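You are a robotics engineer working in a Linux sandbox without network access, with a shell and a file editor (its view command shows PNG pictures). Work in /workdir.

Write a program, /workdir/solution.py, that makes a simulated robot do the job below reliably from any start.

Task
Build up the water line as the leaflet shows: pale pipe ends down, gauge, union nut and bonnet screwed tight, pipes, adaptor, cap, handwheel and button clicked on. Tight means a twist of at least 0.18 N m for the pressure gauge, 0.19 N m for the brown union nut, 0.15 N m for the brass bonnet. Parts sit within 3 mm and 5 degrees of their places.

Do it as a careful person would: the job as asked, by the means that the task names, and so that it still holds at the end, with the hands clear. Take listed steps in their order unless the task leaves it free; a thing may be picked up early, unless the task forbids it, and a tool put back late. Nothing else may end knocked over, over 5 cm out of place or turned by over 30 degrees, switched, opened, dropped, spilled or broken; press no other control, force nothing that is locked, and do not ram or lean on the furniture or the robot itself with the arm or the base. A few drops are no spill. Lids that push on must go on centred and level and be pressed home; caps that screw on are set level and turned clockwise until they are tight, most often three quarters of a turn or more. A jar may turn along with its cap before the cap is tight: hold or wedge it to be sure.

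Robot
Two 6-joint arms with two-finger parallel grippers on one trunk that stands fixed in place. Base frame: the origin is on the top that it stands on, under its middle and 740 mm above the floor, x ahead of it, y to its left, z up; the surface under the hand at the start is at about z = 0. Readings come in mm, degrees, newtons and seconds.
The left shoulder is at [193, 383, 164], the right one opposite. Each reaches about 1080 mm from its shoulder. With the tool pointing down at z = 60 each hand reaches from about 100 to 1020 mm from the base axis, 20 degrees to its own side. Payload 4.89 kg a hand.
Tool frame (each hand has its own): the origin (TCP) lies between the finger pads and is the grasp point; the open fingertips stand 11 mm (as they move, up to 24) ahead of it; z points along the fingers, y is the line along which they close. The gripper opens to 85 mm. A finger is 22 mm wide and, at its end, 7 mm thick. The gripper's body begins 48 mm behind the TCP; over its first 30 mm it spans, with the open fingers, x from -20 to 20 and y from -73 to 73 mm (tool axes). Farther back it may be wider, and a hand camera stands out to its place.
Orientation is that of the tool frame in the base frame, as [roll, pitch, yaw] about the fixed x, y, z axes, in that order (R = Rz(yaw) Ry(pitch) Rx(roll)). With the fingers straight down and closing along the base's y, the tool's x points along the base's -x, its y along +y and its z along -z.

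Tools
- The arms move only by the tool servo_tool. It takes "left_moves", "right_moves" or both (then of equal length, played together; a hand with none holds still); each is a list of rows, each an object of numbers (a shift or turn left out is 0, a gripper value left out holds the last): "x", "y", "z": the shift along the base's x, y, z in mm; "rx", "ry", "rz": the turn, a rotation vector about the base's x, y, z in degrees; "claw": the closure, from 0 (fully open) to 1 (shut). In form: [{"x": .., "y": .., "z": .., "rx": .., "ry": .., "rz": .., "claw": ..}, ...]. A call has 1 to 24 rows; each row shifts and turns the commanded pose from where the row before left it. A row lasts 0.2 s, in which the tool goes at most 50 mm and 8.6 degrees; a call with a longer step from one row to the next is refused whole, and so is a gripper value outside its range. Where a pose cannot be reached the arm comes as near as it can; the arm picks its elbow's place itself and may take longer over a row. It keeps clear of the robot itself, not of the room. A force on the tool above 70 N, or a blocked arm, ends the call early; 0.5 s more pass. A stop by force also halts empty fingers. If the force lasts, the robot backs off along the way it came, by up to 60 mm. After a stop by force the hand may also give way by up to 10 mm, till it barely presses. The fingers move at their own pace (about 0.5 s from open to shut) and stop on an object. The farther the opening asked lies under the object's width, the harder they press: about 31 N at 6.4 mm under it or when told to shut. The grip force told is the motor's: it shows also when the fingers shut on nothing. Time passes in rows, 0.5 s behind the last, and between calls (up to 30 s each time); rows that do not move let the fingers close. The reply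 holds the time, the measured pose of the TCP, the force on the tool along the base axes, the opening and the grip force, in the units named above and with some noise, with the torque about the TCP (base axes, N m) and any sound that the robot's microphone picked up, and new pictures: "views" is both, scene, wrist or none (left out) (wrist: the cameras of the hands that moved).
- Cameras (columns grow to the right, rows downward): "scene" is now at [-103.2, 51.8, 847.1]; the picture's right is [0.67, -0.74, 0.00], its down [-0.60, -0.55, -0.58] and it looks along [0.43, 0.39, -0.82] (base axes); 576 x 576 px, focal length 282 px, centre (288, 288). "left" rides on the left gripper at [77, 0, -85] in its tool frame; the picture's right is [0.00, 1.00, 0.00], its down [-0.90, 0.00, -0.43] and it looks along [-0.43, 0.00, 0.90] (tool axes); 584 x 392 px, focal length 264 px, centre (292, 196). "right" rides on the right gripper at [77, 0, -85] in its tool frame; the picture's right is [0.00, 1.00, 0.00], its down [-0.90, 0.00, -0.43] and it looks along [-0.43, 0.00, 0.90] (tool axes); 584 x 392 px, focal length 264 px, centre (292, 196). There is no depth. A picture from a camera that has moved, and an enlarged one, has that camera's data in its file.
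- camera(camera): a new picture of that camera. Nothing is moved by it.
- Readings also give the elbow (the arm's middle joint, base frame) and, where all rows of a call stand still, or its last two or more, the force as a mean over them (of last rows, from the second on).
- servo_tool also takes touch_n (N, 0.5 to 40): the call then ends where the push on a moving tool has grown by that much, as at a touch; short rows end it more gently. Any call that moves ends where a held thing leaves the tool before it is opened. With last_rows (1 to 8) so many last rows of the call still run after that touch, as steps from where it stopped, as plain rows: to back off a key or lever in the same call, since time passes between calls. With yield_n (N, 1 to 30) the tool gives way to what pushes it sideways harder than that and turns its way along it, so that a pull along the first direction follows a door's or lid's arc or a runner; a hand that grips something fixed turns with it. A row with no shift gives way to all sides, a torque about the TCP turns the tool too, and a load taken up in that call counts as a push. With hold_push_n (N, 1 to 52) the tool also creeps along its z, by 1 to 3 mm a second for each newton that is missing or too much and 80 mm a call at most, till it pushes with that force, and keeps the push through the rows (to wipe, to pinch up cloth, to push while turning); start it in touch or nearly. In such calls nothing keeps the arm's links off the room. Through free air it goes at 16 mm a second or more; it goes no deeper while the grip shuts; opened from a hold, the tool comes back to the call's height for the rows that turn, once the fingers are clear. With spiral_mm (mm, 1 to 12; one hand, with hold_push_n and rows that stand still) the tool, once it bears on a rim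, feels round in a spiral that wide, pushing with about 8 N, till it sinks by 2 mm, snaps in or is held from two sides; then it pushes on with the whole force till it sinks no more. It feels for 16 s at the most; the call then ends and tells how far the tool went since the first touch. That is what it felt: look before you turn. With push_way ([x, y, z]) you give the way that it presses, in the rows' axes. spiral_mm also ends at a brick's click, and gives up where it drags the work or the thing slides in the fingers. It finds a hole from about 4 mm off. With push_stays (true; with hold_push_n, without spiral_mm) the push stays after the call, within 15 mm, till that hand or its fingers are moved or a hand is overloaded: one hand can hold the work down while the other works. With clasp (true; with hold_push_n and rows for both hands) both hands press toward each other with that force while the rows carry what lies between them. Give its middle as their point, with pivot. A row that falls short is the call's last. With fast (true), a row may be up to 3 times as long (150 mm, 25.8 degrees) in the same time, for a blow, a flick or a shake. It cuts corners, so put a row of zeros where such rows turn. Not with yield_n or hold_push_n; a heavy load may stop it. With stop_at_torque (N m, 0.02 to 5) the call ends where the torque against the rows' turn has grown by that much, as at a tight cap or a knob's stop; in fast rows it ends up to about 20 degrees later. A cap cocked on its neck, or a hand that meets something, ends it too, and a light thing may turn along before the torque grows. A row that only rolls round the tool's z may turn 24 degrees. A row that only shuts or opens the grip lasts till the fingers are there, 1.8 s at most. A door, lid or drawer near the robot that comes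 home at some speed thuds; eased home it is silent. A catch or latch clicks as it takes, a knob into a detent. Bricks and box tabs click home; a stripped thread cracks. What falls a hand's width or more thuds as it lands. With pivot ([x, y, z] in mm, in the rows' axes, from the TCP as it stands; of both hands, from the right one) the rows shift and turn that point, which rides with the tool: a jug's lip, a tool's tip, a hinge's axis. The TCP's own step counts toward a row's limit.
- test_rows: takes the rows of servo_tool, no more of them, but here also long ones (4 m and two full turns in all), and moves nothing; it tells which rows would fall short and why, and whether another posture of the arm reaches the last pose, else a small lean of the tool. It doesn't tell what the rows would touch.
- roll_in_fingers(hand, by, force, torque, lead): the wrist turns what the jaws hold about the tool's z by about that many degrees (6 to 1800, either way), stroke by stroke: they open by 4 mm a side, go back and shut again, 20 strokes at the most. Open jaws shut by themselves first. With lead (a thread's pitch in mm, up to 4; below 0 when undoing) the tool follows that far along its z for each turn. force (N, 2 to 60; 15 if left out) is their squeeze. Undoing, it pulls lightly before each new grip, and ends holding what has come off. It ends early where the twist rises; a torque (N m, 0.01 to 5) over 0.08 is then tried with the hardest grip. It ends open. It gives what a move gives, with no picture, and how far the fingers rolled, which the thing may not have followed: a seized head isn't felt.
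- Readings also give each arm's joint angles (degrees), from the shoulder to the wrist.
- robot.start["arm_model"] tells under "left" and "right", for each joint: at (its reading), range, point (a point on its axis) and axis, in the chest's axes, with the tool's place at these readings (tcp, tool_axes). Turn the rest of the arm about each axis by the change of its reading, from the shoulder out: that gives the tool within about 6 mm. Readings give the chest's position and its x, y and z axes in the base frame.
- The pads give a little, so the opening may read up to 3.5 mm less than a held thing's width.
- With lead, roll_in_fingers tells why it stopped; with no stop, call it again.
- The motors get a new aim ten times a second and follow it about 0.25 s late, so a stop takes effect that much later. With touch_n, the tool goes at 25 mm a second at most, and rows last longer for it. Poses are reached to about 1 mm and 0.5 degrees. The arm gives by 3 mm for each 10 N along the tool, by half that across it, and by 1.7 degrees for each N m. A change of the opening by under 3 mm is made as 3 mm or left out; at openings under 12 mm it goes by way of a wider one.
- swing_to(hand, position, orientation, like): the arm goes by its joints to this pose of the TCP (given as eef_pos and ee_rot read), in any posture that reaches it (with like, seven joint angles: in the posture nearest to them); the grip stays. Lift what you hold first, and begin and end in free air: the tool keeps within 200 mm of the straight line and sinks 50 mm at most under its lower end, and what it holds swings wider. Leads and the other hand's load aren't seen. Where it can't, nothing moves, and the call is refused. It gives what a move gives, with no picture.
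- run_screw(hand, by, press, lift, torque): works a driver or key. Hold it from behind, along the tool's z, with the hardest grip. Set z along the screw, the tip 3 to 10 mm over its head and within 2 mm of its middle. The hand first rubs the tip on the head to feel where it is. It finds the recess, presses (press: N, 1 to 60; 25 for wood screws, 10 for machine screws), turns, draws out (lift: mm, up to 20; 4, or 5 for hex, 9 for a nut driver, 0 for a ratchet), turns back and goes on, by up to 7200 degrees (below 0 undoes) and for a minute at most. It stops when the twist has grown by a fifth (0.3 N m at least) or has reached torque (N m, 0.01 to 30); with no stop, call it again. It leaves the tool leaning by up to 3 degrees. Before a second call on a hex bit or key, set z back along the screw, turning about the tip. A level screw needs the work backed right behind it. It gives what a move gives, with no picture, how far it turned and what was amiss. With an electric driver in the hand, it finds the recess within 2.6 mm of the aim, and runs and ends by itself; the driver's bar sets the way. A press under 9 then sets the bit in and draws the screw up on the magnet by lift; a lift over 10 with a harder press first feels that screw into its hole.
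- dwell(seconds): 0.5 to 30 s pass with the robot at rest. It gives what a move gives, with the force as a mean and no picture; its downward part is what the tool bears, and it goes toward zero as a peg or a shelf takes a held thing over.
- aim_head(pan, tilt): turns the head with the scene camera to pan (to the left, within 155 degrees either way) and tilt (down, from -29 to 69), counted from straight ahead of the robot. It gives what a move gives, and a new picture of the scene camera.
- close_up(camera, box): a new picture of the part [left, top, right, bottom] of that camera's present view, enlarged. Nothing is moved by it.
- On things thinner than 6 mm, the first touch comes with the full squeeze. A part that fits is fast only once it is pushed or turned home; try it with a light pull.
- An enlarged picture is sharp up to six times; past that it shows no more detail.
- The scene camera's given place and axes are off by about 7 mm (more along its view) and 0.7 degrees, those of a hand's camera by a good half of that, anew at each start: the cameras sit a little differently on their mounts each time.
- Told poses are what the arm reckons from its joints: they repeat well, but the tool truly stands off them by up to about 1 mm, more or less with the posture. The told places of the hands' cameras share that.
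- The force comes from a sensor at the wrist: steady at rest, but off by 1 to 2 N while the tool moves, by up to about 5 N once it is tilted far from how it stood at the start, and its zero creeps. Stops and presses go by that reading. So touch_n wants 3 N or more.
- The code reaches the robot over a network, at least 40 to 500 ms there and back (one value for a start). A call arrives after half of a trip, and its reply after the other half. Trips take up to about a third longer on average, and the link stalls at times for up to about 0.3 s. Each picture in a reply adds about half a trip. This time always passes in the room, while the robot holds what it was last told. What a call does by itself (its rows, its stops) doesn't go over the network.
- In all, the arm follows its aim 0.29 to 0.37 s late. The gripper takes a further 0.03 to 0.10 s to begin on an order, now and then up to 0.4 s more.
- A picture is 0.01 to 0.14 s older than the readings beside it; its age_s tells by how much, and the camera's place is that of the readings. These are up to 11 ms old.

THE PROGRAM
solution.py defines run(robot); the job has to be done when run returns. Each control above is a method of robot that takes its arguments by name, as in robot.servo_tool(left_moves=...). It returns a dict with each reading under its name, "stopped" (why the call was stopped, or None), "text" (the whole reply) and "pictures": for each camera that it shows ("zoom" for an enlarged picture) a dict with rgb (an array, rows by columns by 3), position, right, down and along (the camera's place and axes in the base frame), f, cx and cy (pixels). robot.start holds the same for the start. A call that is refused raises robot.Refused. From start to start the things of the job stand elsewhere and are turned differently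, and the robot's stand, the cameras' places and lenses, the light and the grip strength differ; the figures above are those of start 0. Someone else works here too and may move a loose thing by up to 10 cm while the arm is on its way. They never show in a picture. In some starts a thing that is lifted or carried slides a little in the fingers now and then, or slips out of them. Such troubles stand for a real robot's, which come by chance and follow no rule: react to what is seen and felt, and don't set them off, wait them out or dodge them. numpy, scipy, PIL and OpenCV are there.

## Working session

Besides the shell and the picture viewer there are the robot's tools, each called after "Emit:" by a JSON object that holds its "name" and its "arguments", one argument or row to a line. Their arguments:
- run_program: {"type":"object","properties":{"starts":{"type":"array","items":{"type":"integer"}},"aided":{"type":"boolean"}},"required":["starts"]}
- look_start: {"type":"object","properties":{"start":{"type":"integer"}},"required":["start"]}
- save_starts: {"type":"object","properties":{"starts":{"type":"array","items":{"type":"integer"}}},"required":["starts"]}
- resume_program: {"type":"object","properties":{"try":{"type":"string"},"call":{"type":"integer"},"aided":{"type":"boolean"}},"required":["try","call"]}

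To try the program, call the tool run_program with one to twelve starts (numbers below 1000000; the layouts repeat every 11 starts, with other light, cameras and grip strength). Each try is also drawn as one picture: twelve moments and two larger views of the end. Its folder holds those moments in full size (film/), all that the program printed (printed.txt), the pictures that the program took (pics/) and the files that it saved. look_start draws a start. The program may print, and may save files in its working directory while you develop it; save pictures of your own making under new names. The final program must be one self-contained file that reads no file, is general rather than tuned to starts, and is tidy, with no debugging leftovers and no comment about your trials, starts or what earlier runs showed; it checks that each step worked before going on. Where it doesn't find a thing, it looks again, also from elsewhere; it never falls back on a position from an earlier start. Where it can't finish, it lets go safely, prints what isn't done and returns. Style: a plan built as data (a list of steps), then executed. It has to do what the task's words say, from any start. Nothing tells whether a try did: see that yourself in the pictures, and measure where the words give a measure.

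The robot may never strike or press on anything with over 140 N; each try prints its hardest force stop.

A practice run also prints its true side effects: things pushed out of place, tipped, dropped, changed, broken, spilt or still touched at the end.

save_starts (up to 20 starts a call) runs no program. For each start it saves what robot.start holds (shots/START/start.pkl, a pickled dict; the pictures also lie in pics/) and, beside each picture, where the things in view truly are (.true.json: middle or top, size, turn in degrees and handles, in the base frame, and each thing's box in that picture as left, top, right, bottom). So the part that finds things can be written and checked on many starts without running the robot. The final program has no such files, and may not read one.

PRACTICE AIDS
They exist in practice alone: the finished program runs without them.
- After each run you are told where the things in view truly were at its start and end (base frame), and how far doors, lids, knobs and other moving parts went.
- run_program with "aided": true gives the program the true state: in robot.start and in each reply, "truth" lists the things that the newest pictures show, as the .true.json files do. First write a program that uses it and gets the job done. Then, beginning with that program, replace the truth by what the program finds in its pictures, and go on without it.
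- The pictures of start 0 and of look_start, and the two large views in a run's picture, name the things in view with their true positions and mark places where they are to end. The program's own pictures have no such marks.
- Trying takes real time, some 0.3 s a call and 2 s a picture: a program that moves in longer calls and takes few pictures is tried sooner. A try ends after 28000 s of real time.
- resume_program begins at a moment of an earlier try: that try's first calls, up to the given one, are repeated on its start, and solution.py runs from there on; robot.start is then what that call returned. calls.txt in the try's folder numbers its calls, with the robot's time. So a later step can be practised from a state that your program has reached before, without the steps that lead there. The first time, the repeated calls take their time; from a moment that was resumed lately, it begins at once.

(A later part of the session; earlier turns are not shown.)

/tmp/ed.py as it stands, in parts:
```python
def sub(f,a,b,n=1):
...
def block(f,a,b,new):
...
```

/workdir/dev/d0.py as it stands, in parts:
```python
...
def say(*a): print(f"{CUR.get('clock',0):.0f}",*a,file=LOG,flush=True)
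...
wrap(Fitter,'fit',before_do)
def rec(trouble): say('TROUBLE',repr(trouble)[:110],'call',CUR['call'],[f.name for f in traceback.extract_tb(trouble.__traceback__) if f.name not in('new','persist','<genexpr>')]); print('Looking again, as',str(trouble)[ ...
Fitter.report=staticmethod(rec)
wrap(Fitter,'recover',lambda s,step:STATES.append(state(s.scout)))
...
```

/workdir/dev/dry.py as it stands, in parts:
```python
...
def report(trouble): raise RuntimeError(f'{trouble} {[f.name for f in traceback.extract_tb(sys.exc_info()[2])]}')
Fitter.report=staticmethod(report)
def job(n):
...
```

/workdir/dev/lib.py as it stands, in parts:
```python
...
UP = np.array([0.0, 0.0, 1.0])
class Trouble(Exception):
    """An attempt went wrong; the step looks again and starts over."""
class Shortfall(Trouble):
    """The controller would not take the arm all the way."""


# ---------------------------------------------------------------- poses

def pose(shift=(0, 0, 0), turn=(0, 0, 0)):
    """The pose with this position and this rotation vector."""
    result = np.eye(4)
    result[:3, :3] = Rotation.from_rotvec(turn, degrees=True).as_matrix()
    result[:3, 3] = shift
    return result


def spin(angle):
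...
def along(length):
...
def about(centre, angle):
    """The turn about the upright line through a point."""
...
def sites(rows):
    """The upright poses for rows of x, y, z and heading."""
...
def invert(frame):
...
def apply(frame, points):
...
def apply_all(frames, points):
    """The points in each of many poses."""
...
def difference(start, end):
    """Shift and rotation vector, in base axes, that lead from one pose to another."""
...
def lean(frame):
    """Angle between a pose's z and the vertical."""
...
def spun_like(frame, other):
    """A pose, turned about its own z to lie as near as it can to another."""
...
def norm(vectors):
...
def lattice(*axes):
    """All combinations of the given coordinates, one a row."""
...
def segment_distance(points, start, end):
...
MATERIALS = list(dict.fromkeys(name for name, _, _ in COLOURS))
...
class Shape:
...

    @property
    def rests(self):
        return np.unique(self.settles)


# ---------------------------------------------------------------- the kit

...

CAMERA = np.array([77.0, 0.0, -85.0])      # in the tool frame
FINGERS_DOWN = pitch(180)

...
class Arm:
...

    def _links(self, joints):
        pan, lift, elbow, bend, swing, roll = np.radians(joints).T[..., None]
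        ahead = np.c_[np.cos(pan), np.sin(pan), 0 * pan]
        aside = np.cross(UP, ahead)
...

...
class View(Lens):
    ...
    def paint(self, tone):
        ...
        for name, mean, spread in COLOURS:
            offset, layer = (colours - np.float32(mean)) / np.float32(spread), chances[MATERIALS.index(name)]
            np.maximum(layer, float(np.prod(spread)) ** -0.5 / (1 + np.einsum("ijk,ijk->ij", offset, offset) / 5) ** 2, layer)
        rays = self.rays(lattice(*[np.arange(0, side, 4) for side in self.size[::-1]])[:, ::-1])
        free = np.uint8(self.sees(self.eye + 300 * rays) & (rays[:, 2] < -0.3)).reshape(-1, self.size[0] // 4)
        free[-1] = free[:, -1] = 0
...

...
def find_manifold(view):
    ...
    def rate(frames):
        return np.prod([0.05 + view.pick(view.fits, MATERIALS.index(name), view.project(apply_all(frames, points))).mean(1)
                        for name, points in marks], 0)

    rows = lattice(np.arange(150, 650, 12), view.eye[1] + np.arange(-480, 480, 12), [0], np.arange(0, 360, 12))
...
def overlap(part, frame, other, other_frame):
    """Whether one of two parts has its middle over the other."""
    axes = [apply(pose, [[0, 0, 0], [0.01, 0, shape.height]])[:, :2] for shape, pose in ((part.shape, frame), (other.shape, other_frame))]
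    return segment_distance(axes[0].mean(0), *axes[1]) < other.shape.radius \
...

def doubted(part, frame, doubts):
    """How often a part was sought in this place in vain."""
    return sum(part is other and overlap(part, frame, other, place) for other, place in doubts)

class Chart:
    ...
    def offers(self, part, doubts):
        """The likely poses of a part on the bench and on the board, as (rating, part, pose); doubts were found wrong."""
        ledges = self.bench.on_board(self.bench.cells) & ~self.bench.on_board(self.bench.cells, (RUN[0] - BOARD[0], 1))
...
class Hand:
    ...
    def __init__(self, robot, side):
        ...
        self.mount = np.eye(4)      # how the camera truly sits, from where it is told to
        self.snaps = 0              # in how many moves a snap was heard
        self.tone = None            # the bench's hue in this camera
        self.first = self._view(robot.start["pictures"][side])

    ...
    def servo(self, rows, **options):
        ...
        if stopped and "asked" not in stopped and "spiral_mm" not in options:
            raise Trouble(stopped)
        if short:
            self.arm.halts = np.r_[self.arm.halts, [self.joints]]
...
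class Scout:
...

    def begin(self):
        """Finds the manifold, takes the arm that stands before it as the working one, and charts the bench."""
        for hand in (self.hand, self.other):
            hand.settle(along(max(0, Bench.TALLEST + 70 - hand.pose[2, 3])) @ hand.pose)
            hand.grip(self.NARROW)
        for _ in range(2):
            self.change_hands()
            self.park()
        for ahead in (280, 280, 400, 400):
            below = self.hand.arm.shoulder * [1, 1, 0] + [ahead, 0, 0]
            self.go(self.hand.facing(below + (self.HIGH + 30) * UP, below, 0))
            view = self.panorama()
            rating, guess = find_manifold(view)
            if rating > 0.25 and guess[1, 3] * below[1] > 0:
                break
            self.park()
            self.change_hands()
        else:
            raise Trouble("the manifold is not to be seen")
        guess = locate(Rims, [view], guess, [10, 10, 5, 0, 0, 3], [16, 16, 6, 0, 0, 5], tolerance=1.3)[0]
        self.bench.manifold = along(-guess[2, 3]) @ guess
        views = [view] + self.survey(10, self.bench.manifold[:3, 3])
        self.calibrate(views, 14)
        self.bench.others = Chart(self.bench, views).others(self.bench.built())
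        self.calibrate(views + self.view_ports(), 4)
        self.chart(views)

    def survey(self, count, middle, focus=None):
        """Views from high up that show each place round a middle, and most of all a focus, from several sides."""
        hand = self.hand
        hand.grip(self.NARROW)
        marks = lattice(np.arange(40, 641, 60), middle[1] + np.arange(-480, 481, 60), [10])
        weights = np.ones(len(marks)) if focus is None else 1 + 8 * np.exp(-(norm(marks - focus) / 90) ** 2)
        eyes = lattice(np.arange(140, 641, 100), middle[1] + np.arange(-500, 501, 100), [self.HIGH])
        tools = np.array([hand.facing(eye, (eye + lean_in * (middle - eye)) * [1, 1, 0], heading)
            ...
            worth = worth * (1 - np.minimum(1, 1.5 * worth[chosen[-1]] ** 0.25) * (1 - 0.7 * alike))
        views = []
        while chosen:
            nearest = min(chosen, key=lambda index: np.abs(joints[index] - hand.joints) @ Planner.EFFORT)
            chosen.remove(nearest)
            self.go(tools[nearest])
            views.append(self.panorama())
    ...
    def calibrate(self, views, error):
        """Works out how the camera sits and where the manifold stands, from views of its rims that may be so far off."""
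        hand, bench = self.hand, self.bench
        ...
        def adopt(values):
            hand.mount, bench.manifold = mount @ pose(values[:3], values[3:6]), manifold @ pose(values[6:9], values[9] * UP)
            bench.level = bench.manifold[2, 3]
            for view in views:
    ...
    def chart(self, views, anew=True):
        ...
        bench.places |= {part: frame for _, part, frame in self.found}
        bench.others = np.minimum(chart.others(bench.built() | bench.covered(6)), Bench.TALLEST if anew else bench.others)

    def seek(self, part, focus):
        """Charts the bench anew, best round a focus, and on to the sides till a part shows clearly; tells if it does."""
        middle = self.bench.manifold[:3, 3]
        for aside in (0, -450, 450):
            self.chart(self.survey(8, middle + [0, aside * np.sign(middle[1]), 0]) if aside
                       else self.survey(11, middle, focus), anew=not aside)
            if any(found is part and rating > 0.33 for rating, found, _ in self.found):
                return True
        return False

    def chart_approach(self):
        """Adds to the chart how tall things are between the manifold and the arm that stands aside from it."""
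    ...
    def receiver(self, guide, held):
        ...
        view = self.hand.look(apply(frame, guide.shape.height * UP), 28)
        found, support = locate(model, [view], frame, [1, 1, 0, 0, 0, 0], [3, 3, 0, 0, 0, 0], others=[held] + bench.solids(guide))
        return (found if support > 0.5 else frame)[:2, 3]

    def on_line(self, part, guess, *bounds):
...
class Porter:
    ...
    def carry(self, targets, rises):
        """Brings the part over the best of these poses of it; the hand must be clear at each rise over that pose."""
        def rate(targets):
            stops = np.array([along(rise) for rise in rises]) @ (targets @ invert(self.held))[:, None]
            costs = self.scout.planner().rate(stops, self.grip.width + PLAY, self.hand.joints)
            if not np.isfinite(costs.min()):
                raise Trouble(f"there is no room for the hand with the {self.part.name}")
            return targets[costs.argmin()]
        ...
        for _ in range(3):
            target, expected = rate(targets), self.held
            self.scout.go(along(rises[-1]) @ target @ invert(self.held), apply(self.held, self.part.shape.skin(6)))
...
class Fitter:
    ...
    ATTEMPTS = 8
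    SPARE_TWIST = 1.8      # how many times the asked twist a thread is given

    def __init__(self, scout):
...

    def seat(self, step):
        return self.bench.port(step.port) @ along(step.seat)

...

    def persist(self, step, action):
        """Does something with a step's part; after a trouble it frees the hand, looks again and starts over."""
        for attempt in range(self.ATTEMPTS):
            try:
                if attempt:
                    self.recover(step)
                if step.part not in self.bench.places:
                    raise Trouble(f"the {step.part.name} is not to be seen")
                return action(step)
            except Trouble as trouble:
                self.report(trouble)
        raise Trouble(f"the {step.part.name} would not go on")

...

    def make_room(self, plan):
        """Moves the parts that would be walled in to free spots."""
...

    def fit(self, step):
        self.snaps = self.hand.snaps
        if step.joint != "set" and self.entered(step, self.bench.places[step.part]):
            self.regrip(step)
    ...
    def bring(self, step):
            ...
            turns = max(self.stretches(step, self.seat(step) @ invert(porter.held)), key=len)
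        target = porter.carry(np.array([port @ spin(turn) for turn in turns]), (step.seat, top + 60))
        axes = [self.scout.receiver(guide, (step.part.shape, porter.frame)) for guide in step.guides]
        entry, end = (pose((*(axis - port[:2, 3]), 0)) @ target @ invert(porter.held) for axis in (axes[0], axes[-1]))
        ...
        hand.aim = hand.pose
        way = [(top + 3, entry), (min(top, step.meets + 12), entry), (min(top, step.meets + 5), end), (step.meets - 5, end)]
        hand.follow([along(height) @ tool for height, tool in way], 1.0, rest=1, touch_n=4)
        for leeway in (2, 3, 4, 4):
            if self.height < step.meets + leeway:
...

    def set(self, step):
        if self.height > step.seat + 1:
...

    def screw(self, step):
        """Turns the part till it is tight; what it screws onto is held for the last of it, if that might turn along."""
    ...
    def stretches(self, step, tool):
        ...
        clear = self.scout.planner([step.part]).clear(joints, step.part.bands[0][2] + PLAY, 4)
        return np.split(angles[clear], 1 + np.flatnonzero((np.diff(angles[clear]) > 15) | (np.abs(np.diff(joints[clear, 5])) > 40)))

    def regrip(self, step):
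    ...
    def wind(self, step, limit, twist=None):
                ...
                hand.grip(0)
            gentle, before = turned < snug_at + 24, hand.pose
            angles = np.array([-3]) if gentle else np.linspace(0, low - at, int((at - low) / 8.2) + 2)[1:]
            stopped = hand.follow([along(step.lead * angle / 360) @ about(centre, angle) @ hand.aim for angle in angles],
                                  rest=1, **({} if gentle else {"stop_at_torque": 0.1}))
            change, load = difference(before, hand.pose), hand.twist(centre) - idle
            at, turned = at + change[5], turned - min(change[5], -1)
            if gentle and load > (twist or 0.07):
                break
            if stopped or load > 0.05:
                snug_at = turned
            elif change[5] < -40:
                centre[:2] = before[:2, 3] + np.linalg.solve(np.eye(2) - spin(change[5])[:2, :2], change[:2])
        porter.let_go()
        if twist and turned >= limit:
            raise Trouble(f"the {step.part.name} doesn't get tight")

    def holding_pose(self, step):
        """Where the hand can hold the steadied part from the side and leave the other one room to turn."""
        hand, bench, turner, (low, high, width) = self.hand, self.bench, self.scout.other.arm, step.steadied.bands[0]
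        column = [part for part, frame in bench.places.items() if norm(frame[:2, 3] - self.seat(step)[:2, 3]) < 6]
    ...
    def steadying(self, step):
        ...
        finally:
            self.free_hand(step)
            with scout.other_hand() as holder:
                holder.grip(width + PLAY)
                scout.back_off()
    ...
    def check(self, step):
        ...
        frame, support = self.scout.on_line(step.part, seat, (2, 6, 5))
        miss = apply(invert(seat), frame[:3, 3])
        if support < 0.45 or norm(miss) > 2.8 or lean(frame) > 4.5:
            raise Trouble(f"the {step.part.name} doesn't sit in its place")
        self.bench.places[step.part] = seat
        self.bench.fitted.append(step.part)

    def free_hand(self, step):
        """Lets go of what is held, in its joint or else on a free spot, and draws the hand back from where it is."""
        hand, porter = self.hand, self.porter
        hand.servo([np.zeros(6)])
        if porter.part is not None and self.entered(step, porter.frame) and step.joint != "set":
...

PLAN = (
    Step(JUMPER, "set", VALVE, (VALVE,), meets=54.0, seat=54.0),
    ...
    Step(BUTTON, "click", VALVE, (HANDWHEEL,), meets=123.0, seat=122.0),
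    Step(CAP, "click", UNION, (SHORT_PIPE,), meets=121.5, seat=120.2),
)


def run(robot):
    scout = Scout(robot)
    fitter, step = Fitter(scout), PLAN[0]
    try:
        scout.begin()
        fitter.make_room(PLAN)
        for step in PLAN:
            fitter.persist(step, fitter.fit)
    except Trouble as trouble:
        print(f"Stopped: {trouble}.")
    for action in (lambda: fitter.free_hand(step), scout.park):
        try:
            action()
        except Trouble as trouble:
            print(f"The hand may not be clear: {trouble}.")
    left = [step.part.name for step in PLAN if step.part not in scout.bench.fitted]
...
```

```bash
cd /workdir/dev && cat > /tmp/p3.py <<'E'
from ed import *
# head
sub('10_head.py','''    """The controller would not take the arm all the way."""
''','''    """The controller would not take the arm all the way."""


def again(attempts, action):
    """Calls an action with the number of the attempt till it gets through; the last trouble is passed on."""
    for attempt in range(attempts - 1):
        try:
            return action(attempt)
        except Trouble as trouble:
            print(f"Looking again: {trouble}.")
    return action(attempts - 1)
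''')
sub('40_arm.py','''CAMERA = np.array([77.0, 0.0, -85.0])      # in the tool frame
''','')
sub('40_arm.py','''    def _links(self, joints):
''','''    def _links(self, joints):
        """The shoulder's axis, the upper arm, the forearm, the way of the wrist's link, and the tool's x and z."""
''')
sub('50_view.py','''            offset, layer = (colours - np.float32(mean)) / np.float32(spread), chances[MATERIALS.index(name)]
            np.maximum(layer, float(np.prod(spread)) ** -0.5 / (1 + np.einsum("ijk,ijk->ij", offset, offset) / 5) ** 2, layer)
''','''            offset, layer = (colours - np.float32(mean)) / np.float32(spread), chances[MATERIALS.index(name)]
            squares = np.einsum("ijk,ijk->ij", offset, offset)
            np.maximum(layer, float(np.prod(spread)) ** -0.5 / (1 + squares / 5) ** 2, out=layer)
''')
sub('62_chart.py','''        return np.prod([0.05 + view.pick(view.fits, MATERIALS.index(name), view.project(apply_all(frames, points))).mean(1)
                        for name, points in marks], 0)
''','''        fits = [view.pick(view.fits, MATERIALS.index(name), view.project(apply_all(frames, points)))
                for name, points in marks]
        return np.prod([0.05 + fit.mean(1) for fit in fits], 0)
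''')
block('62_chart.py','    axes = [apply(pose,','\n\ndef doubted','''    first = apply(frame, [[0, 0, 0], [0.01, 0, part.shape.height]])[:, :2]
    second = apply(other_frame, [[0, 0, 0], [0.01, 0, other.shape.height]])[:, :2]
    return segment_distance(first.mean(0), *second) < other.shape.radius \\
        or segment_distance(second.mean(0), *first) < part.shape.radius
''')
sub('62_chart.py','"""The likely poses of a part on the bench and on the board, as (rating, part, pose); doubts were found wrong."""','"""The likely poses of a part on the bench and on the board, as (rating, part, pose)."""')
sub('70_hand.py','''            raise Trouble(stopped)
''','''            raise Trouble("the move " + stopped.split(";")[0])
''')
block('75_scout.py','    def begin(self','    def survey(self','''    def begin(self):
        """Takes both hands up and aside, finds the manifold, calibrates the camera on it and charts the bench."""
        bench = self.bench
        for hand in (self.hand, self.other):
            with suppress(Shortfall):
                hand.settle(along(max(0, Bench.TALLEST + 70 - hand.pose[2, 3])) @ hand.pose)
            hand.grip(self.NARROW)
            hand.mount = np.eye(4)
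        for _ in range(2):
            self.change_hands()
            self.park()
        view, guess = self.spot_manifold()
        guess = locate(Rims, [view], guess, [10, 10, 5, 0, 0, 3], [16, 16, 6, 0, 0, 5], tolerance=1.3)[0]
        bench.manifold = along(-guess[2, 3]) @ guess
        views = [view] + self.survey(10, bench.manifold[:3, 3])
        self.calibrate(views, 14)
        bench.others = Chart(bench, views).others(bench.built())
        self.calibrate(views + self.view_ports(), 4)
        self.chart(views)

    def spot_manifold(self):
        """Looks down before each arm in turn till the manifold shows on its side; that arm stays the working one."""
        for ahead in (280, 280, 400, 400):
            below = self.hand.arm.shoulder * [1, 1, 0] + [ahead, 0, 0]
            self.go(self.hand.facing(below + (self.HIGH + 30) * UP, below, 0))
            view = self.panorama()
            rating, guess = find_manifold(view)
            if rating > 0.25 and guess[1, 3] * below[1] > 0:
                return view, guess
            self.park()
            self.change_hands()
        raise Trouble("the manifold is not to be seen")

''')
sub('75_scout.py','''        views = []
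        for heading, slope, distance in ((0, 10, 260), (90, 40, 200), (150, 10, 230), (-90, 40, 200),
                                         (-150, 20, 200), (0, 5, 170)):
            if self.visit(apply(self.bench.manifold, Port.middle), slope, distance, heading + np.array([0, 15, -15, 30, -30])):
''','''        middle, views = apply(self.bench.manifold, Port.middle), []
        for heading, slope, distance in ((0, 10, 260), (90, 40, 200), (150, 10, 230), (-90, 40, 200),
                                         (-150, 20, 200), (0, 5, 170)):
            if self.visit(middle, slope, distance, heading + np.array([0, 15, -15, 30, -30])):
''')
sub('75_scout.py','"""Works out how the camera sits and where the manifold stands, from views of its rims that may be so far off."""','"""Works out how the camera sits and where the manifold stands, from views in which it may be so far off."""')
sub('75_scout.py','''            hand.mount, bench.manifold = mount @ pose(values[:3], values[3:6]), manifold @ pose(values[6:9], values[9] * UP)
''','''            hand.mount = mount @ pose(values[:3], values[3:6])
            bench.manifold = manifold @ pose(values[6:9], values[9] * UP)
''')
sub('75_scout.py','''        bench.others = np.minimum(chart.others(bench.built() | bench.covered(6)), Bench.TALLEST if anew else bench.others)
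''','''        others = chart.others(bench.built() | bench.covered(6))
        bench.others = others if anew else np.minimum(others, bench.others)
''')
block('75_scout.py','    def seek(self','    def chart_approach','''    def seek(self, part, focus):
        """Charts the bench anew, best round a focus, and on to both sides; tells whether a part showed clearly."""
        middle = self.bench.manifold[:3, 3]
        inward = np.array([0, -450 * np.sign(middle[1]), 0])
        for count, centre, anew in ((11, middle, True), (8, middle + inward, False), (8, middle - inward, False)):
            self.chart(self.survey(count, centre, focus if anew else None), anew)
            if any(found is part and rating > 0.33 for rating, found, _ in self.found):
                return True
        return False

''')
sub('75_scout.py','''        found, support = locate(model, [view], frame, [1, 1, 0, 0, 0, 0], [3, 3, 0, 0, 0, 0], others=[held] + bench.solids(guide))
''','''        found, support = locate(model, [view], frame, [1, 1, 0, 0, 0, 0], [3, 3, 0, 0, 0, 0],
                                others=[held] + bench.solids(guide))
''')
sub('80_carry.py','''            if not np.isfinite(costs.min()):
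                raise Trouble(f"there is no room for the hand''','''            if not np.isfinite(costs).any():
                raise Trouble(f"there is no room for the hand''')
sub('80_carry.py','''        def rate(targets):
''','''        def best():
''')
sub('80_carry.py','target, expected = rate(targets), self.held','target, expected = best(), self.held')
# fitter
sub('85_fit.py','''    SPARE_TWIST = 1.8      # how many times the asked twist a thread is given
''','''    SPARE_TWIST = 1.55      # how many times the asked twist a thread is given
''')
sub('85_fit.py','''        self.snaps = 0

''','''        self.snaps = 0      # the hand's count of snaps when the present attempt began

''')
sub('85_fit.py','''    def seat(self, step):
''','''    @property
    def snapped(self):
        return self.hand.snaps > self.snaps

    def seat(self, step):
''')
block('85_fit.py','    def persist(self','    def make_room','''    def persist(self, step, action):
        """Does something with a step's part; after a trouble it frees the hand, looks again and starts over."""
        def attempt(number):
            if number:
                self.recover(step)
            if step.part not in self.bench.places:
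                raise Trouble(f"the {step.part.name} is not to be seen")
            action(step)

        again(self.ATTEMPTS, attempt)

''')
sub('85_fit.py','''    def fit(self, step):
''','''    def fit(self, step):
        """Brings a part to its joint, makes the joint and checks it."""
''')
sub('85_fit.py','step.joint != "set"','step.joint != "place"',0)
sub('85_fit.py','''        target = porter.carry(np.array([port @ spin(turn) for turn in turns]), (step.seat, top + 60))
''','''        target = porter.carry(port @ sites(lattice([0], [0], [0], turns)), (step.seat, top + 60))
''')
sub('85_fit.py','''        way = [(top + 3, entry), (min(top, step.meets + 12), entry), (min(top, step.meets + 5), end), (step.meets - 5, end)]
''','''        way = [(top + 3, entry), (min(top, step.meets + 12), entry), (min(top, step.meets + 5), end),
               (step.meets - 5, end)]
''')
block('85_fit.py','    def set(self','    def screw(self','''    def place(self, step):
        """Sets the part on its seat with a light push."""
        if self.height > step.seat + 1:
            self.hand.press(self.height - step.seat + 3, 9)
        self.porter.let_go()

    def click(self, step):
        """Pushes the part till it snaps, by the grip or else by the fingertips; with no snap, a light pull tries it."""
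        hand = self.hand
        if not self.snapped:
            hand.press(self.height - step.seat + 9, 22)
        self.porter.let_go()
        if not self.snapped:
            self.tamp(step)
        if not self.snapped:
            self.regrip(step)
            fast = hand.follow([along(4) @ hand.aim], 0.4, rest=1, touch_n=4)
            self.porter.let_go()
            if not fast:
                raise Trouble(f"the {step.part.name} hasn't clicked on")
        print(f"The {step.part.name} has clicked on.")

    def tamp(self, step):
        """Presses on the part's top with the fingertips."""
        hand, places, shape = self.hand, self.bench.places, step.part.shape
        opening = max(0, 2 * shape.corners[shape.corners[:, 1] > shape.height - 0.7, 0].max() - 10)
        foot = pose((*places[step.part][:2, 3], self.bench.level + step.meets))
        tool = spun_like(foot @ along(shape.height + fingertips(opening) + 8) @ FINGERS_DOWN, hand.pose)
        hand.grip(opening)
        hand.settle(tool, 12)
        hand.press(step.meets - step.seat + 24, 34)
        hand.settle(along(40) @ tool, 12)
        places[step.part] = self.seat(step)

''')
sub('85_fit.py','''        return np.split(angles[clear], 1 + np.flatnonzero((np.diff(angles[clear]) > 15) | (np.abs(np.diff(joints[clear, 5])) > 40)))
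''','''        breaks = (np.diff(angles[clear]) > 15) | (np.abs(np.diff(joints[clear, 5])) > 40)
        return np.split(angles[clear], 1 + np.flatnonzero(breaks))
''')
block('85_fit.py','            gentle, before = turned','    def holding_pose','''            gentle, before = turned < snug_at + 24, hand.pose
            angles = [-2] if gentle else np.linspace(0, low - at, int((at - low) / 8.2) + 2)[1:]
            stroke = [along(step.lead * angle / 360) @ about(centre, angle) @ hand.aim for angle in angles]
            stopped = hand.follow(stroke, rest=2) if gentle else hand.follow(stroke, rest=1, stop_at_torque=0.1)
            change, load = difference(before, hand.pose), hand.twist(centre) - idle
            at, turned = at + change[5], turned - min(change[5], -1)
            if gentle and load > (twist or 0.07):
                break
            if stopped or load > 0.05:
                snug_at = turned
            elif change[5] < -40:
                centre[:2] = before[:2, 3] + np.linalg.solve(np.eye(2) - spin(change[5])[:2, :2], change[:2])
        porter.let_go()
        if twist and load <= twist:
            raise Trouble(f"the {step.part.name} doesn't get tight")
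        if twist:
            print(f"The {step.part.name} is tight, at {load:.2f} N m.")

''')
sub('85_fit.py','''            self.free_hand(step)
            with scout.other_hand() as holder:
''','''            with suppress(Trouble):
                self.free_hand(step)
            with scout.other_hand() as holder:
''')
sub('85_fit.py','''        miss = apply(invert(seat), frame[:3, 3])
        if support < 0.45 or norm(miss) > 2.8 or lean(frame) > 4.5:
            raise Trouble(f"the {step.part.name} doesn't sit in its place")
''','''        miss = norm(frame[:3, 3] - seat[:3, 3])
        if support < 0.45 or miss > 2.8 or lean(frame) > 4.5:
            raise Trouble(f"the {step.part.name} doesn't sit in its place")
        print(f"The {step.part.name} sits within {miss:.1f} mm and {lean(frame):.1f} degrees.")
''')
sub('85_fit.py','''    def free_hand(self, step):
        """Lets go of what is held, in its joint or else on a free spot, and draws the hand back from where it is."""
        hand, porter = self.hand, self.porter
''','''    def free_hand(self, step):
        """Lets go of what is held, in its joint or else on a free spot, and draws the hand back from where it is."""
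        hand, porter = self.hand, self.porter
''')
sub('90_plan.py','"set"','"place"',0)
sub('90_plan.py','PLAN = (','PLAN = ['); sub('90_plan.py','seat=120.2),\n)','seat=120.2),\n]')
block('90_plan.py','def run(robot)',None,'''def run(robot):
    scout = Scout(robot)
    fitter = Fitter(scout)
    try:
        again(3, lambda _: scout.begin())
        fitter.make_room(PLAN)
        for step in PLAN:
            fitter.persist(step, fitter.fit)
    except Trouble as trouble:
        print(f"Stopped: {trouble}.")
    finally:
        fitter.withdraw(PLAN)
    left = [step.part.name for step in PLAN if step.part not in scout.bench.fitted]
    print(f"Not done: {', '.join(left)}." if left else "The water line is built.")
''')
s=open('/workdir/src/85_fit.py').read().rstrip()+'''

    def withdraw(self, plan):
        """Lets go of whatever is still held and takes the hand clear."""
        step = next((step for step in plan if step.part is self.porter.part), None)
        for action in (lambda _: self.free_hand(step), lambda _: self.scout.park()):
            try:
                again(2, action)
            except Trouble as trouble:
                print(f"The hand may not be clear: {trouble}.")
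'''
open('/workdir/src/85_fit.py','w').write(s)
E
PYTHONPATH=. python3 /tmp/p3.py && cat > build.sh <<'E'
#!/bin/bash
cd /workdir; python3 - "$@" <<'P'
import glob,sys,ast
src='\n\n\n'.join(open(f).read().strip('\n') for f in sorted(glob.glob('src/*.py')))+'\n'
open('dev/lib.py','w').write(src); full=src+''.join(open(f).read() for f in sys.argv[1:]); ast.parse(full); open('solution.py','w').write(full)
P
E
python3 - <<'E'
import re
s=open('/workdir/dev/d0.py').read()
s=s.replace("""not in('new','persist','<genexpr>')]); print('Looking again, as',str(trouble)[:70])
Fitter.report=staticmethod(rec)""","""not in('new','persist','attempt','again','<genexpr>')])
_again=again
def again(n,action):
    def logged(k):
        try: return action(k)
        except Trouble as t: rec(t); raise
    return _again(n,logged)
import builtins
def print(*a,**k):
    if 'file' in k or not a[0].startswith('The ') or 'water' in a[0] or 'hand may' in a[0]: return builtins.print(*a,**k)
    say('  #',a[0])""")
open('/workdir/dev/d0.py','w').write(s)
s=open('/workdir/dev/d1.py').read()
s=re.sub(r"Fitter.report=staticmethod.*\n","_print=print\ndef print(*a,**k):\n    if 'file' in k or not a[0].startswith('Looking'): _print(*a,**k)\n",s); open('/workdir/dev/d1.py','w').write(s)
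s=open('/workdir/dev/dry.py').read()
s=s.replace("""Fitter.report=staticmethod(report)""","""import lib
def again(n,action):
    try: return action(0)
    except Trouble as t: report(t)
lib.again=again; lib.print=lambda *a:None"""); open('/workdir/dev/dry.py','w').write(s)
E
./build.sh dev/d0.py; awk 'length>120{print FILENAME":"FNR": "length}' lib.py; python3 -c "
from lib import *
print((np.eye(4)@sites(lattice([0],[0],[0],np.array([])))).shape)"; grep -n report drop.py; timeout 500 python3 dry.py 2
```

```text
(0, 4, 4)
2 81s 3024 .|.................. span105:pressure gauge ......
```

```bash
cd /workdir/dev && ./build.sh dev/d0.py dev/d1.py; rm -rf ../runs/00[2-6]* ../runs/00[89]* ../runs/01[0-9]* ; df -h /workdir | tail -1
```

```text
/dev/vda        252G  5.2G   77G   7% /
```

Emit:
{"name": "run_program", "arguments": {
  "starts": [33,34,39,41],
  "aided": true
}}

```text
start 33: the program ran to its end; ended at 3588 s after 1757 calls; force stops 0; side effects: none; picture: runs/037_start33/film.png
truly, at the start (base frame, mm): orange strainer washer middle [411.0, 508.0, 8.0], turned 0.0 degrees; black union gasket middle [147.0, 696.0, 6.0], turned 123.0 degrees; brown union tail middle [179.0, 589.0, 18.0], turned -28.0 degrees; brass jumper middle [232.0, 317.0, 15.0], turned 106.0 degrees; chrome cover dome middle [61.0, 264.0, 12.0], turned 90.0 degrees; long brown pipe middle [256.0, 608.0, 13.0], turned -121.0 degrees; blue adaptor middle [367.0, 322.0, 17.0], turned -54.0 degrees; brass bonnet middle [367.0, 94.0, 13.0], turned -74.0 degrees; brown union nut middle [222.0, 141.0, 12.0], turned -81.0 degrees; pressure gauge middle [344.0, 712.0, 23.0], turned -81.0 degrees; short brown pipe middle [162.0, 482.0, 13.0], turned -131.0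 degrees; red handwheel middle [361.0, 197.0, 11.0], turned -62.0 degrees; white test cap middle [525.0, 608.0, 13.0], turned 73.0 degrees; blue index button middle [290.0, 118.0, 7.0], turned -40.0 degrees; orange socket tester middle [250.0, 775.0, 35.0], turned -90.0 degrees; red cement tile middle [390.0, -55.0, 8.0], turned -85.0 degrees
truly, at the end (base frame, mm): orange strainer washer middle [290.0, 470.0, 158.0], turned 11.0 degrees; black union gasket middle [290.0, 375.0, 69.0], turned 166.0 degrees; brown union tail middle [290.0, 375.0, 87.0], turned 164.0 degrees; long brown pipe middle [290.0, 470.0, 95.0], turned 141.0 degrees; blue adaptor middle [290.0, 470.0, 140.0], turned 69.0 degrees; brown union nut middle [290.0, 375.0, 72.0], turned 30.0 degrees; pressure gauge middle [290.0, 470.0, 176.0], turned -118.0 degrees; short brown pipe middle [290.0, 375.0, 112.0], turned 100.0 degrees; white test cap middle [290.0, 375.0, 133.0], turned -132.0 degrees; orange socket tester middle [250.0, 775.0, 35.0], turned -90.0 degrees; white dimmer knob middle [180.0, 770.0, 8.0], turned -90.0 degrees; blue dimmer module middle [180.0, 840.0, 21.0], turned -85.0 degrees; white cover plate middle [335.0, 885.0, 6.0], turned -95.0 degrees; white switch module middle [180.0, 920.0, 15.0], turned -96.0 degrees

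start 34: the program ran to its end; ended at 3682 s after 1978 calls; force stops 0; side effects: none; picture: runs/037_start34/film.png
truly, at the start (base frame, mm): orange strainer washer middle [276.0, 2.0, 8.0], turned -152.0 degrees; black union gasket middle [150.0, -320.0, 6.0], turned 3.0 degrees; brown union tail middle [206.0, -276.0, 18.0], turned 173.0 degrees; brass jumper middle [516.0, -544.0, 15.0], turned -32.0 degrees; chrome cover dome middle [433.0, -477.0, 12.0], turned -3.0 degrees; long brown pipe middle [244.0, -218.0, 13.0], turned 174.0 degrees; blue adaptor middle [364.0, 103.0, 17.0], turned -6.0 degrees; brass bonnet middle [239.0, -348.0, 13.0], turned 88.0 degrees; brown union nut middle [289.0, -459.0, 12.0], turned -53.0 degrees; pressure gauge middle [281.0, -64.0, 23.0], turned -1.0 degrees; short brown pipe middle [123.0, -129.0, 13.0], turned 74.0 degrees; red handwheel middle [306.0, -564.0, 11.0], turned 5.0 degrees; white test cap middle [413.0, -150.0, 13.0], turned 119.0 degrees; blue index button middle [456.0, -418.0, 7.0], turned 9.0 degrees; leaflet middle [607.0, -266.0, 133.0], turned -90.0 degrees; green cross spacer middle [260.0, -805.0, 13.0], turned -90.0 degrees
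truly, at the end (base frame, mm): brown union tail middle [340.0, -275.0, 87.0], turned 103.0 degrees; chrome cover dome middle [340.0, -369.0, 76.0], turned 16.0 degrees; long brown pipe middle [340.0, -180.0, 95.0], turned 104.0 degrees; blue adaptor middle [340.0, -180.0, 140.0], turned 70.0 degrees; brass bonnet middle [340.0, -370.0, 90.0], turned 100.0 degrees; brown union nut middle [340.0, -275.0, 72.0], turned -19.0 degrees; pressure gauge middle [340.0, -180.0, 176.0], turned -45.0 degrees; short brown pipe middle [340.0, -275.0, 112.0], turned -39.0 degrees; red handwheel middle [373.0, -607.0, 11.0], turned -130.0 degrees; white test cap middle [340.0, -275.0, 133.0], turned -55.0 degrees; blue index button middle [456.0, -418.0, 7.0], turned 9.0 degrees; green cross spacer middle [260.0, -745.0, 13.0], turned -78.0 degrees; green cross spacer middle [260.0, -805.0, 13.0], turned -90.0 degrees; red cement tile middle [355.0, -790.0, 8.0], turned 177.0 degrees; green cross spacer middle [260.0, -685.0, 13.0], turned -66.0 degrees; blue cement tile middle [355.0, -705.0, 8.0], turned 94.0 degrees
gave up red handwheel

start 39: the program ran to its end; ended at 3077 s after 1679 calls; force stops 0; side effects: none; picture: runs/037_start39/film.png
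truly, at the start (base frame, mm): orange strainer washer middle [263.0, 583.0, 8.0], turned -159.0 degrees; black union gasket middle [445.0, 164.0, 6.0], turned -51.0 degrees; brown union tail middle [420.0, 522.0, 18.0], turned 44.0 degrees; brass jumper middle [360.0, 156.0, 15.0], turned -9.0 degrees; chrome cover dome middle [275.0, 87.0, 12.0], turned 12.0 degrees; long brown pipe middle [293.0, 507.0, 13.0], turned 17.0 degrees; blue adaptor middle [414.0, 274.0, 17.0], turned 47.0 degrees; brass bonnet middle [232.0, 387.0, 13.0], turned 150.0 degrees; brown union nut middle [232.0, -2.0, 12.0], turned -58.0 degrees; pressure gauge middle [412.0, 400.0, 23.0], turned 140.0 degrees; red handwheel middle [195.0, 107.0, 11.0], turned 62.0 degrees; white test cap middle [488.0, 596.0, 13.0], turned -130.0 degrees; blue index button middle [125.0, 226.0, 7.0], turned 84.0 degrees; white switch module middle [230.0, 870.0, 15.0], turned -96.0 degrees; blue dimmer module middle [230.0, 790.0, 21.0], turned -85.0 degrees; orange socket tester middle [300.0, 725.0, 35.0], turned -90.0 degrees
truly, at the end (base frame, mm): orange strainer washer middle [340.0, 420.0, 158.0], turned 135.0 degrees; brown union tail middle [340.0, 326.0, 87.0], turned 15.0 degrees; chrome cover dome middle [340.0, 230.0, 76.0], turned 47.0 degrees; long brown pipe middle [340.0, 420.0, 95.0], turned 30.0 degrees; blue adaptor middle [340.0, 420.0, 140.0], turned 111.0 degrees; brown union nut middle [340.0, 325.0, 72.0], turned -33.0 degrees; pressure gauge middle [340.0, 420.0, 176.0], turned -157.0 degrees; short brown pipe middle [340.0, 326.0, 112.0], turned -56.0 degrees; red handwheel middle [340.0, 230.0, 115.0], turned 83.0 degrees; white test cap middle [340.0, 326.0, 133.0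], turned 144.0 degrees; blue index button middle [340.0, 230.0, 129.0], turned 65.0 degrees; orange socket tester middle [300.0, 725.0, 35.0], turned -90.0 degrees; blue dimmer module middle [230.0, 790.0, 21.0], turned -85.0 degrees; white dimmer knob middle [230.0, 720.0, 8.0], turned -90.0 degrees; white switch module middle [230.0, 870.0, 15.0], turned -96.0 degrees; white cover plate middle [385.0, 835.0, 6.0], turned -95.0 degrees

start 41: the program ran to its end; ended at 3020 s after 1616 calls; force stops 0; side effects: none; picture: runs/037_start41/film.png
truly, at the start (base frame, mm): orange strainer washer middle [318.0, -55.0, 8.0], turned 165.0 degrees; black union gasket middle [183.0, -313.0, 6.0], turned 104.0 degrees; brown union tail middle [407.0, -225.0, 18.0], turned 91.0 degrees; brass jumper middle [258.0, -461.0, 15.0], turned -77.0 degrees; chrome cover dome middle [420.0, -322.0, 12.0], turned 55.0 degrees; long brown pipe middle [268.0, 14.0, 13.0], turned 91.0 degrees; blue adaptor middle [101.0, -105.0, 17.0], turned 165.0 degrees; brass bonnet middle [218.0, -528.0, 13.0], turned 53.0 degrees; brown union nut middle [261.0, -370.0, 12.0], turned 11.0 degrees; pressure gauge middle [233.0, -148.0, 23.0], turned 66.0 degrees; short brown pipe middle [562.0, 5.0, 13.0], turned -91.0 degrees; red handwheel middle [354.0, -514.0, 11.0], turned -67.0 degrees; white test cap middle [445.0, -147.0, 13.0], turned 54.0 degrees; blue index button middle [422.0, -534.0, 7.0], turned -99.0 degrees; orange socket tester middle [300.0, 125.0, 35.0], turned -90.0 degrees; green cross spacer middle [260.0, -805.0, 13.0], turned -90.0 degrees
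truly, at the end (base frame, mm): orange strainer washer middle [340.0, -180.0, 158.0], turned 117.0 degrees; brown union tail middle [341.0, -275.0, 87.0], turned -166.0 degrees; chrome cover dome middle [340.0, -371.0, 76.0], turned 45.0 degrees; long brown pipe middle [340.0, -180.0, 95.0], turned -64.0 degrees; blue adaptor middle [340.0, -180.0, 140.0], turned -150.0 degrees; brass bonnet middle [340.0, -370.0, 90.0], turned 142.0 degrees; brown union nut middle [400.0, -320.0, 21.0], turned 16.0 degrees; pressure gauge middle [340.0, -180.0, 176.0], turned 31.0 degrees; short brown pipe middle [562.0, 5.0, 13.0], turned -91.0 degrees; red handwheel middle [340.0, -370.0, 115.0], turned 142.0 degrees; white test cap middle [445.0, -147.0, 13.0], turned 54.0 degrees; blue index button middle [340.0, -370.0, 129.0], turned -87.0 degrees; green cross spacer middle [260.0, -745.0, 13.0], turned -78.0 degrees; green cross spacer middle [260.0, -805.0, 13.0], turned -90.0 degrees; red cement tile middle [355.0, -790.0, 8.0], turned 177.0 degrees; green cross spacer middle [260.0, -685.0, 13.0], turned -66.0 degrees
gave up brown union nut
```

```bash
cd /workdir/runs; for r in 037*; do echo $r slips $(grep -c SLIP $r/log.txt) troubles $(grep -c TROUBLE $r/log.txt); grep -E "TROUBLE|GAVE|!!" $r/log.txt | grep -v "left the tool" | sed -e "s/array//g; s/Trouble//; s/'//g; s/  */ /g" | cut -c1-170; done; grep -h "tight" 037*/log.txt | awk '{print $5,$(NF-2)}' | tr '\n' ' '
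```

```text
037_start33 slips 14 troubles 17
1497 !! 735 [heard: thud]
2763 TROUBLE (the red handwheel is not where it was) call 1346 [logged, fit, bring, fetch, stand, take, measure]
3126 !! 1518 [heard: thud]
3361 !! 1638 [heard: thud]
037_start34 slips 13 troubles 19
297 TROUBLE (the fingers missed the brass jumper) call 175 [logged, fit, bring, fetch, take]
2128 !! 1131 [heard: thud]
2768 !! 1463 [heard: thud]
2906 TROUBLE (the red handwheel is not where it was) call 1536 [logged, fit, bring, fetch, stand, take, measure]
3045 TROUBLE (the red handwheel is not where it was) call 1609 [logged, fit, bring, fetch, stand, take, measure]
3199 !! 1708 [right hand out of reach, approached as far as the arm can: row 8 (row 8: the arm would meet the other arm; short by 11.0 mm and 6.0 degrees)]
3199 TROUBLE Shortfall(the arm fell short of its way) call 1708 [logged, recover, seek, seek, survey, go, travel, follow, servo]
3438 TROUBLE ("the red handwheel cant be looked at") call 1863 [logged, fit, bring, fetch, stand, drag]
3438 GAVE UP red handwheel
037_start39 slips 14 troubles 15
1657 !! 894 [heard: thud]
1807 TROUBLE (the fingers missed the orange strainer washer) call 982 [logged, fit, bring, fetch, take]
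2007 !! 1092 [heard: thud]
2621 !! 1419 [heard: thud]
037_start41 slips 12 troubles 16
1350 !! 687 [heard: thud]
1470 TROUBLE (the brown union nut is not where it was) call 757 [logged, fit, bring, fetch, take, measure]
1580 !! 826 [right hand out of reach, approached as far as the arm can: row 6 (row 6: the arm would meet the other arm; short by 6.0 mm and 0.0 degrees)]
1580 TROUBLE Shortfall(the arm fell short of its way) call 826 [logged, recover, seek, seek, survey, go, travel, follow, servo]
1880 TROUBLE (the brown union nut is not where it was) call 1001 [logged, fit, bring, fetch, stand, take, measure]
2145 TROUBLE (the brown union nut is not where it was) call 1162 [logged, fit, bring, fetch, stand, take, measure]
2145 GAVE UP brown union nut
2166 !! 1172 [heard: thud]
2386 !! 1291 [heard: thud]
bonnet 0.27 union 0.37 gauge 0.42 bonnet 0.25 union 0.30 gauge 0.31 bonnet 0.24 union 0.32 gauge 0.30 bonnet 0.26 gauge 0.42 
```

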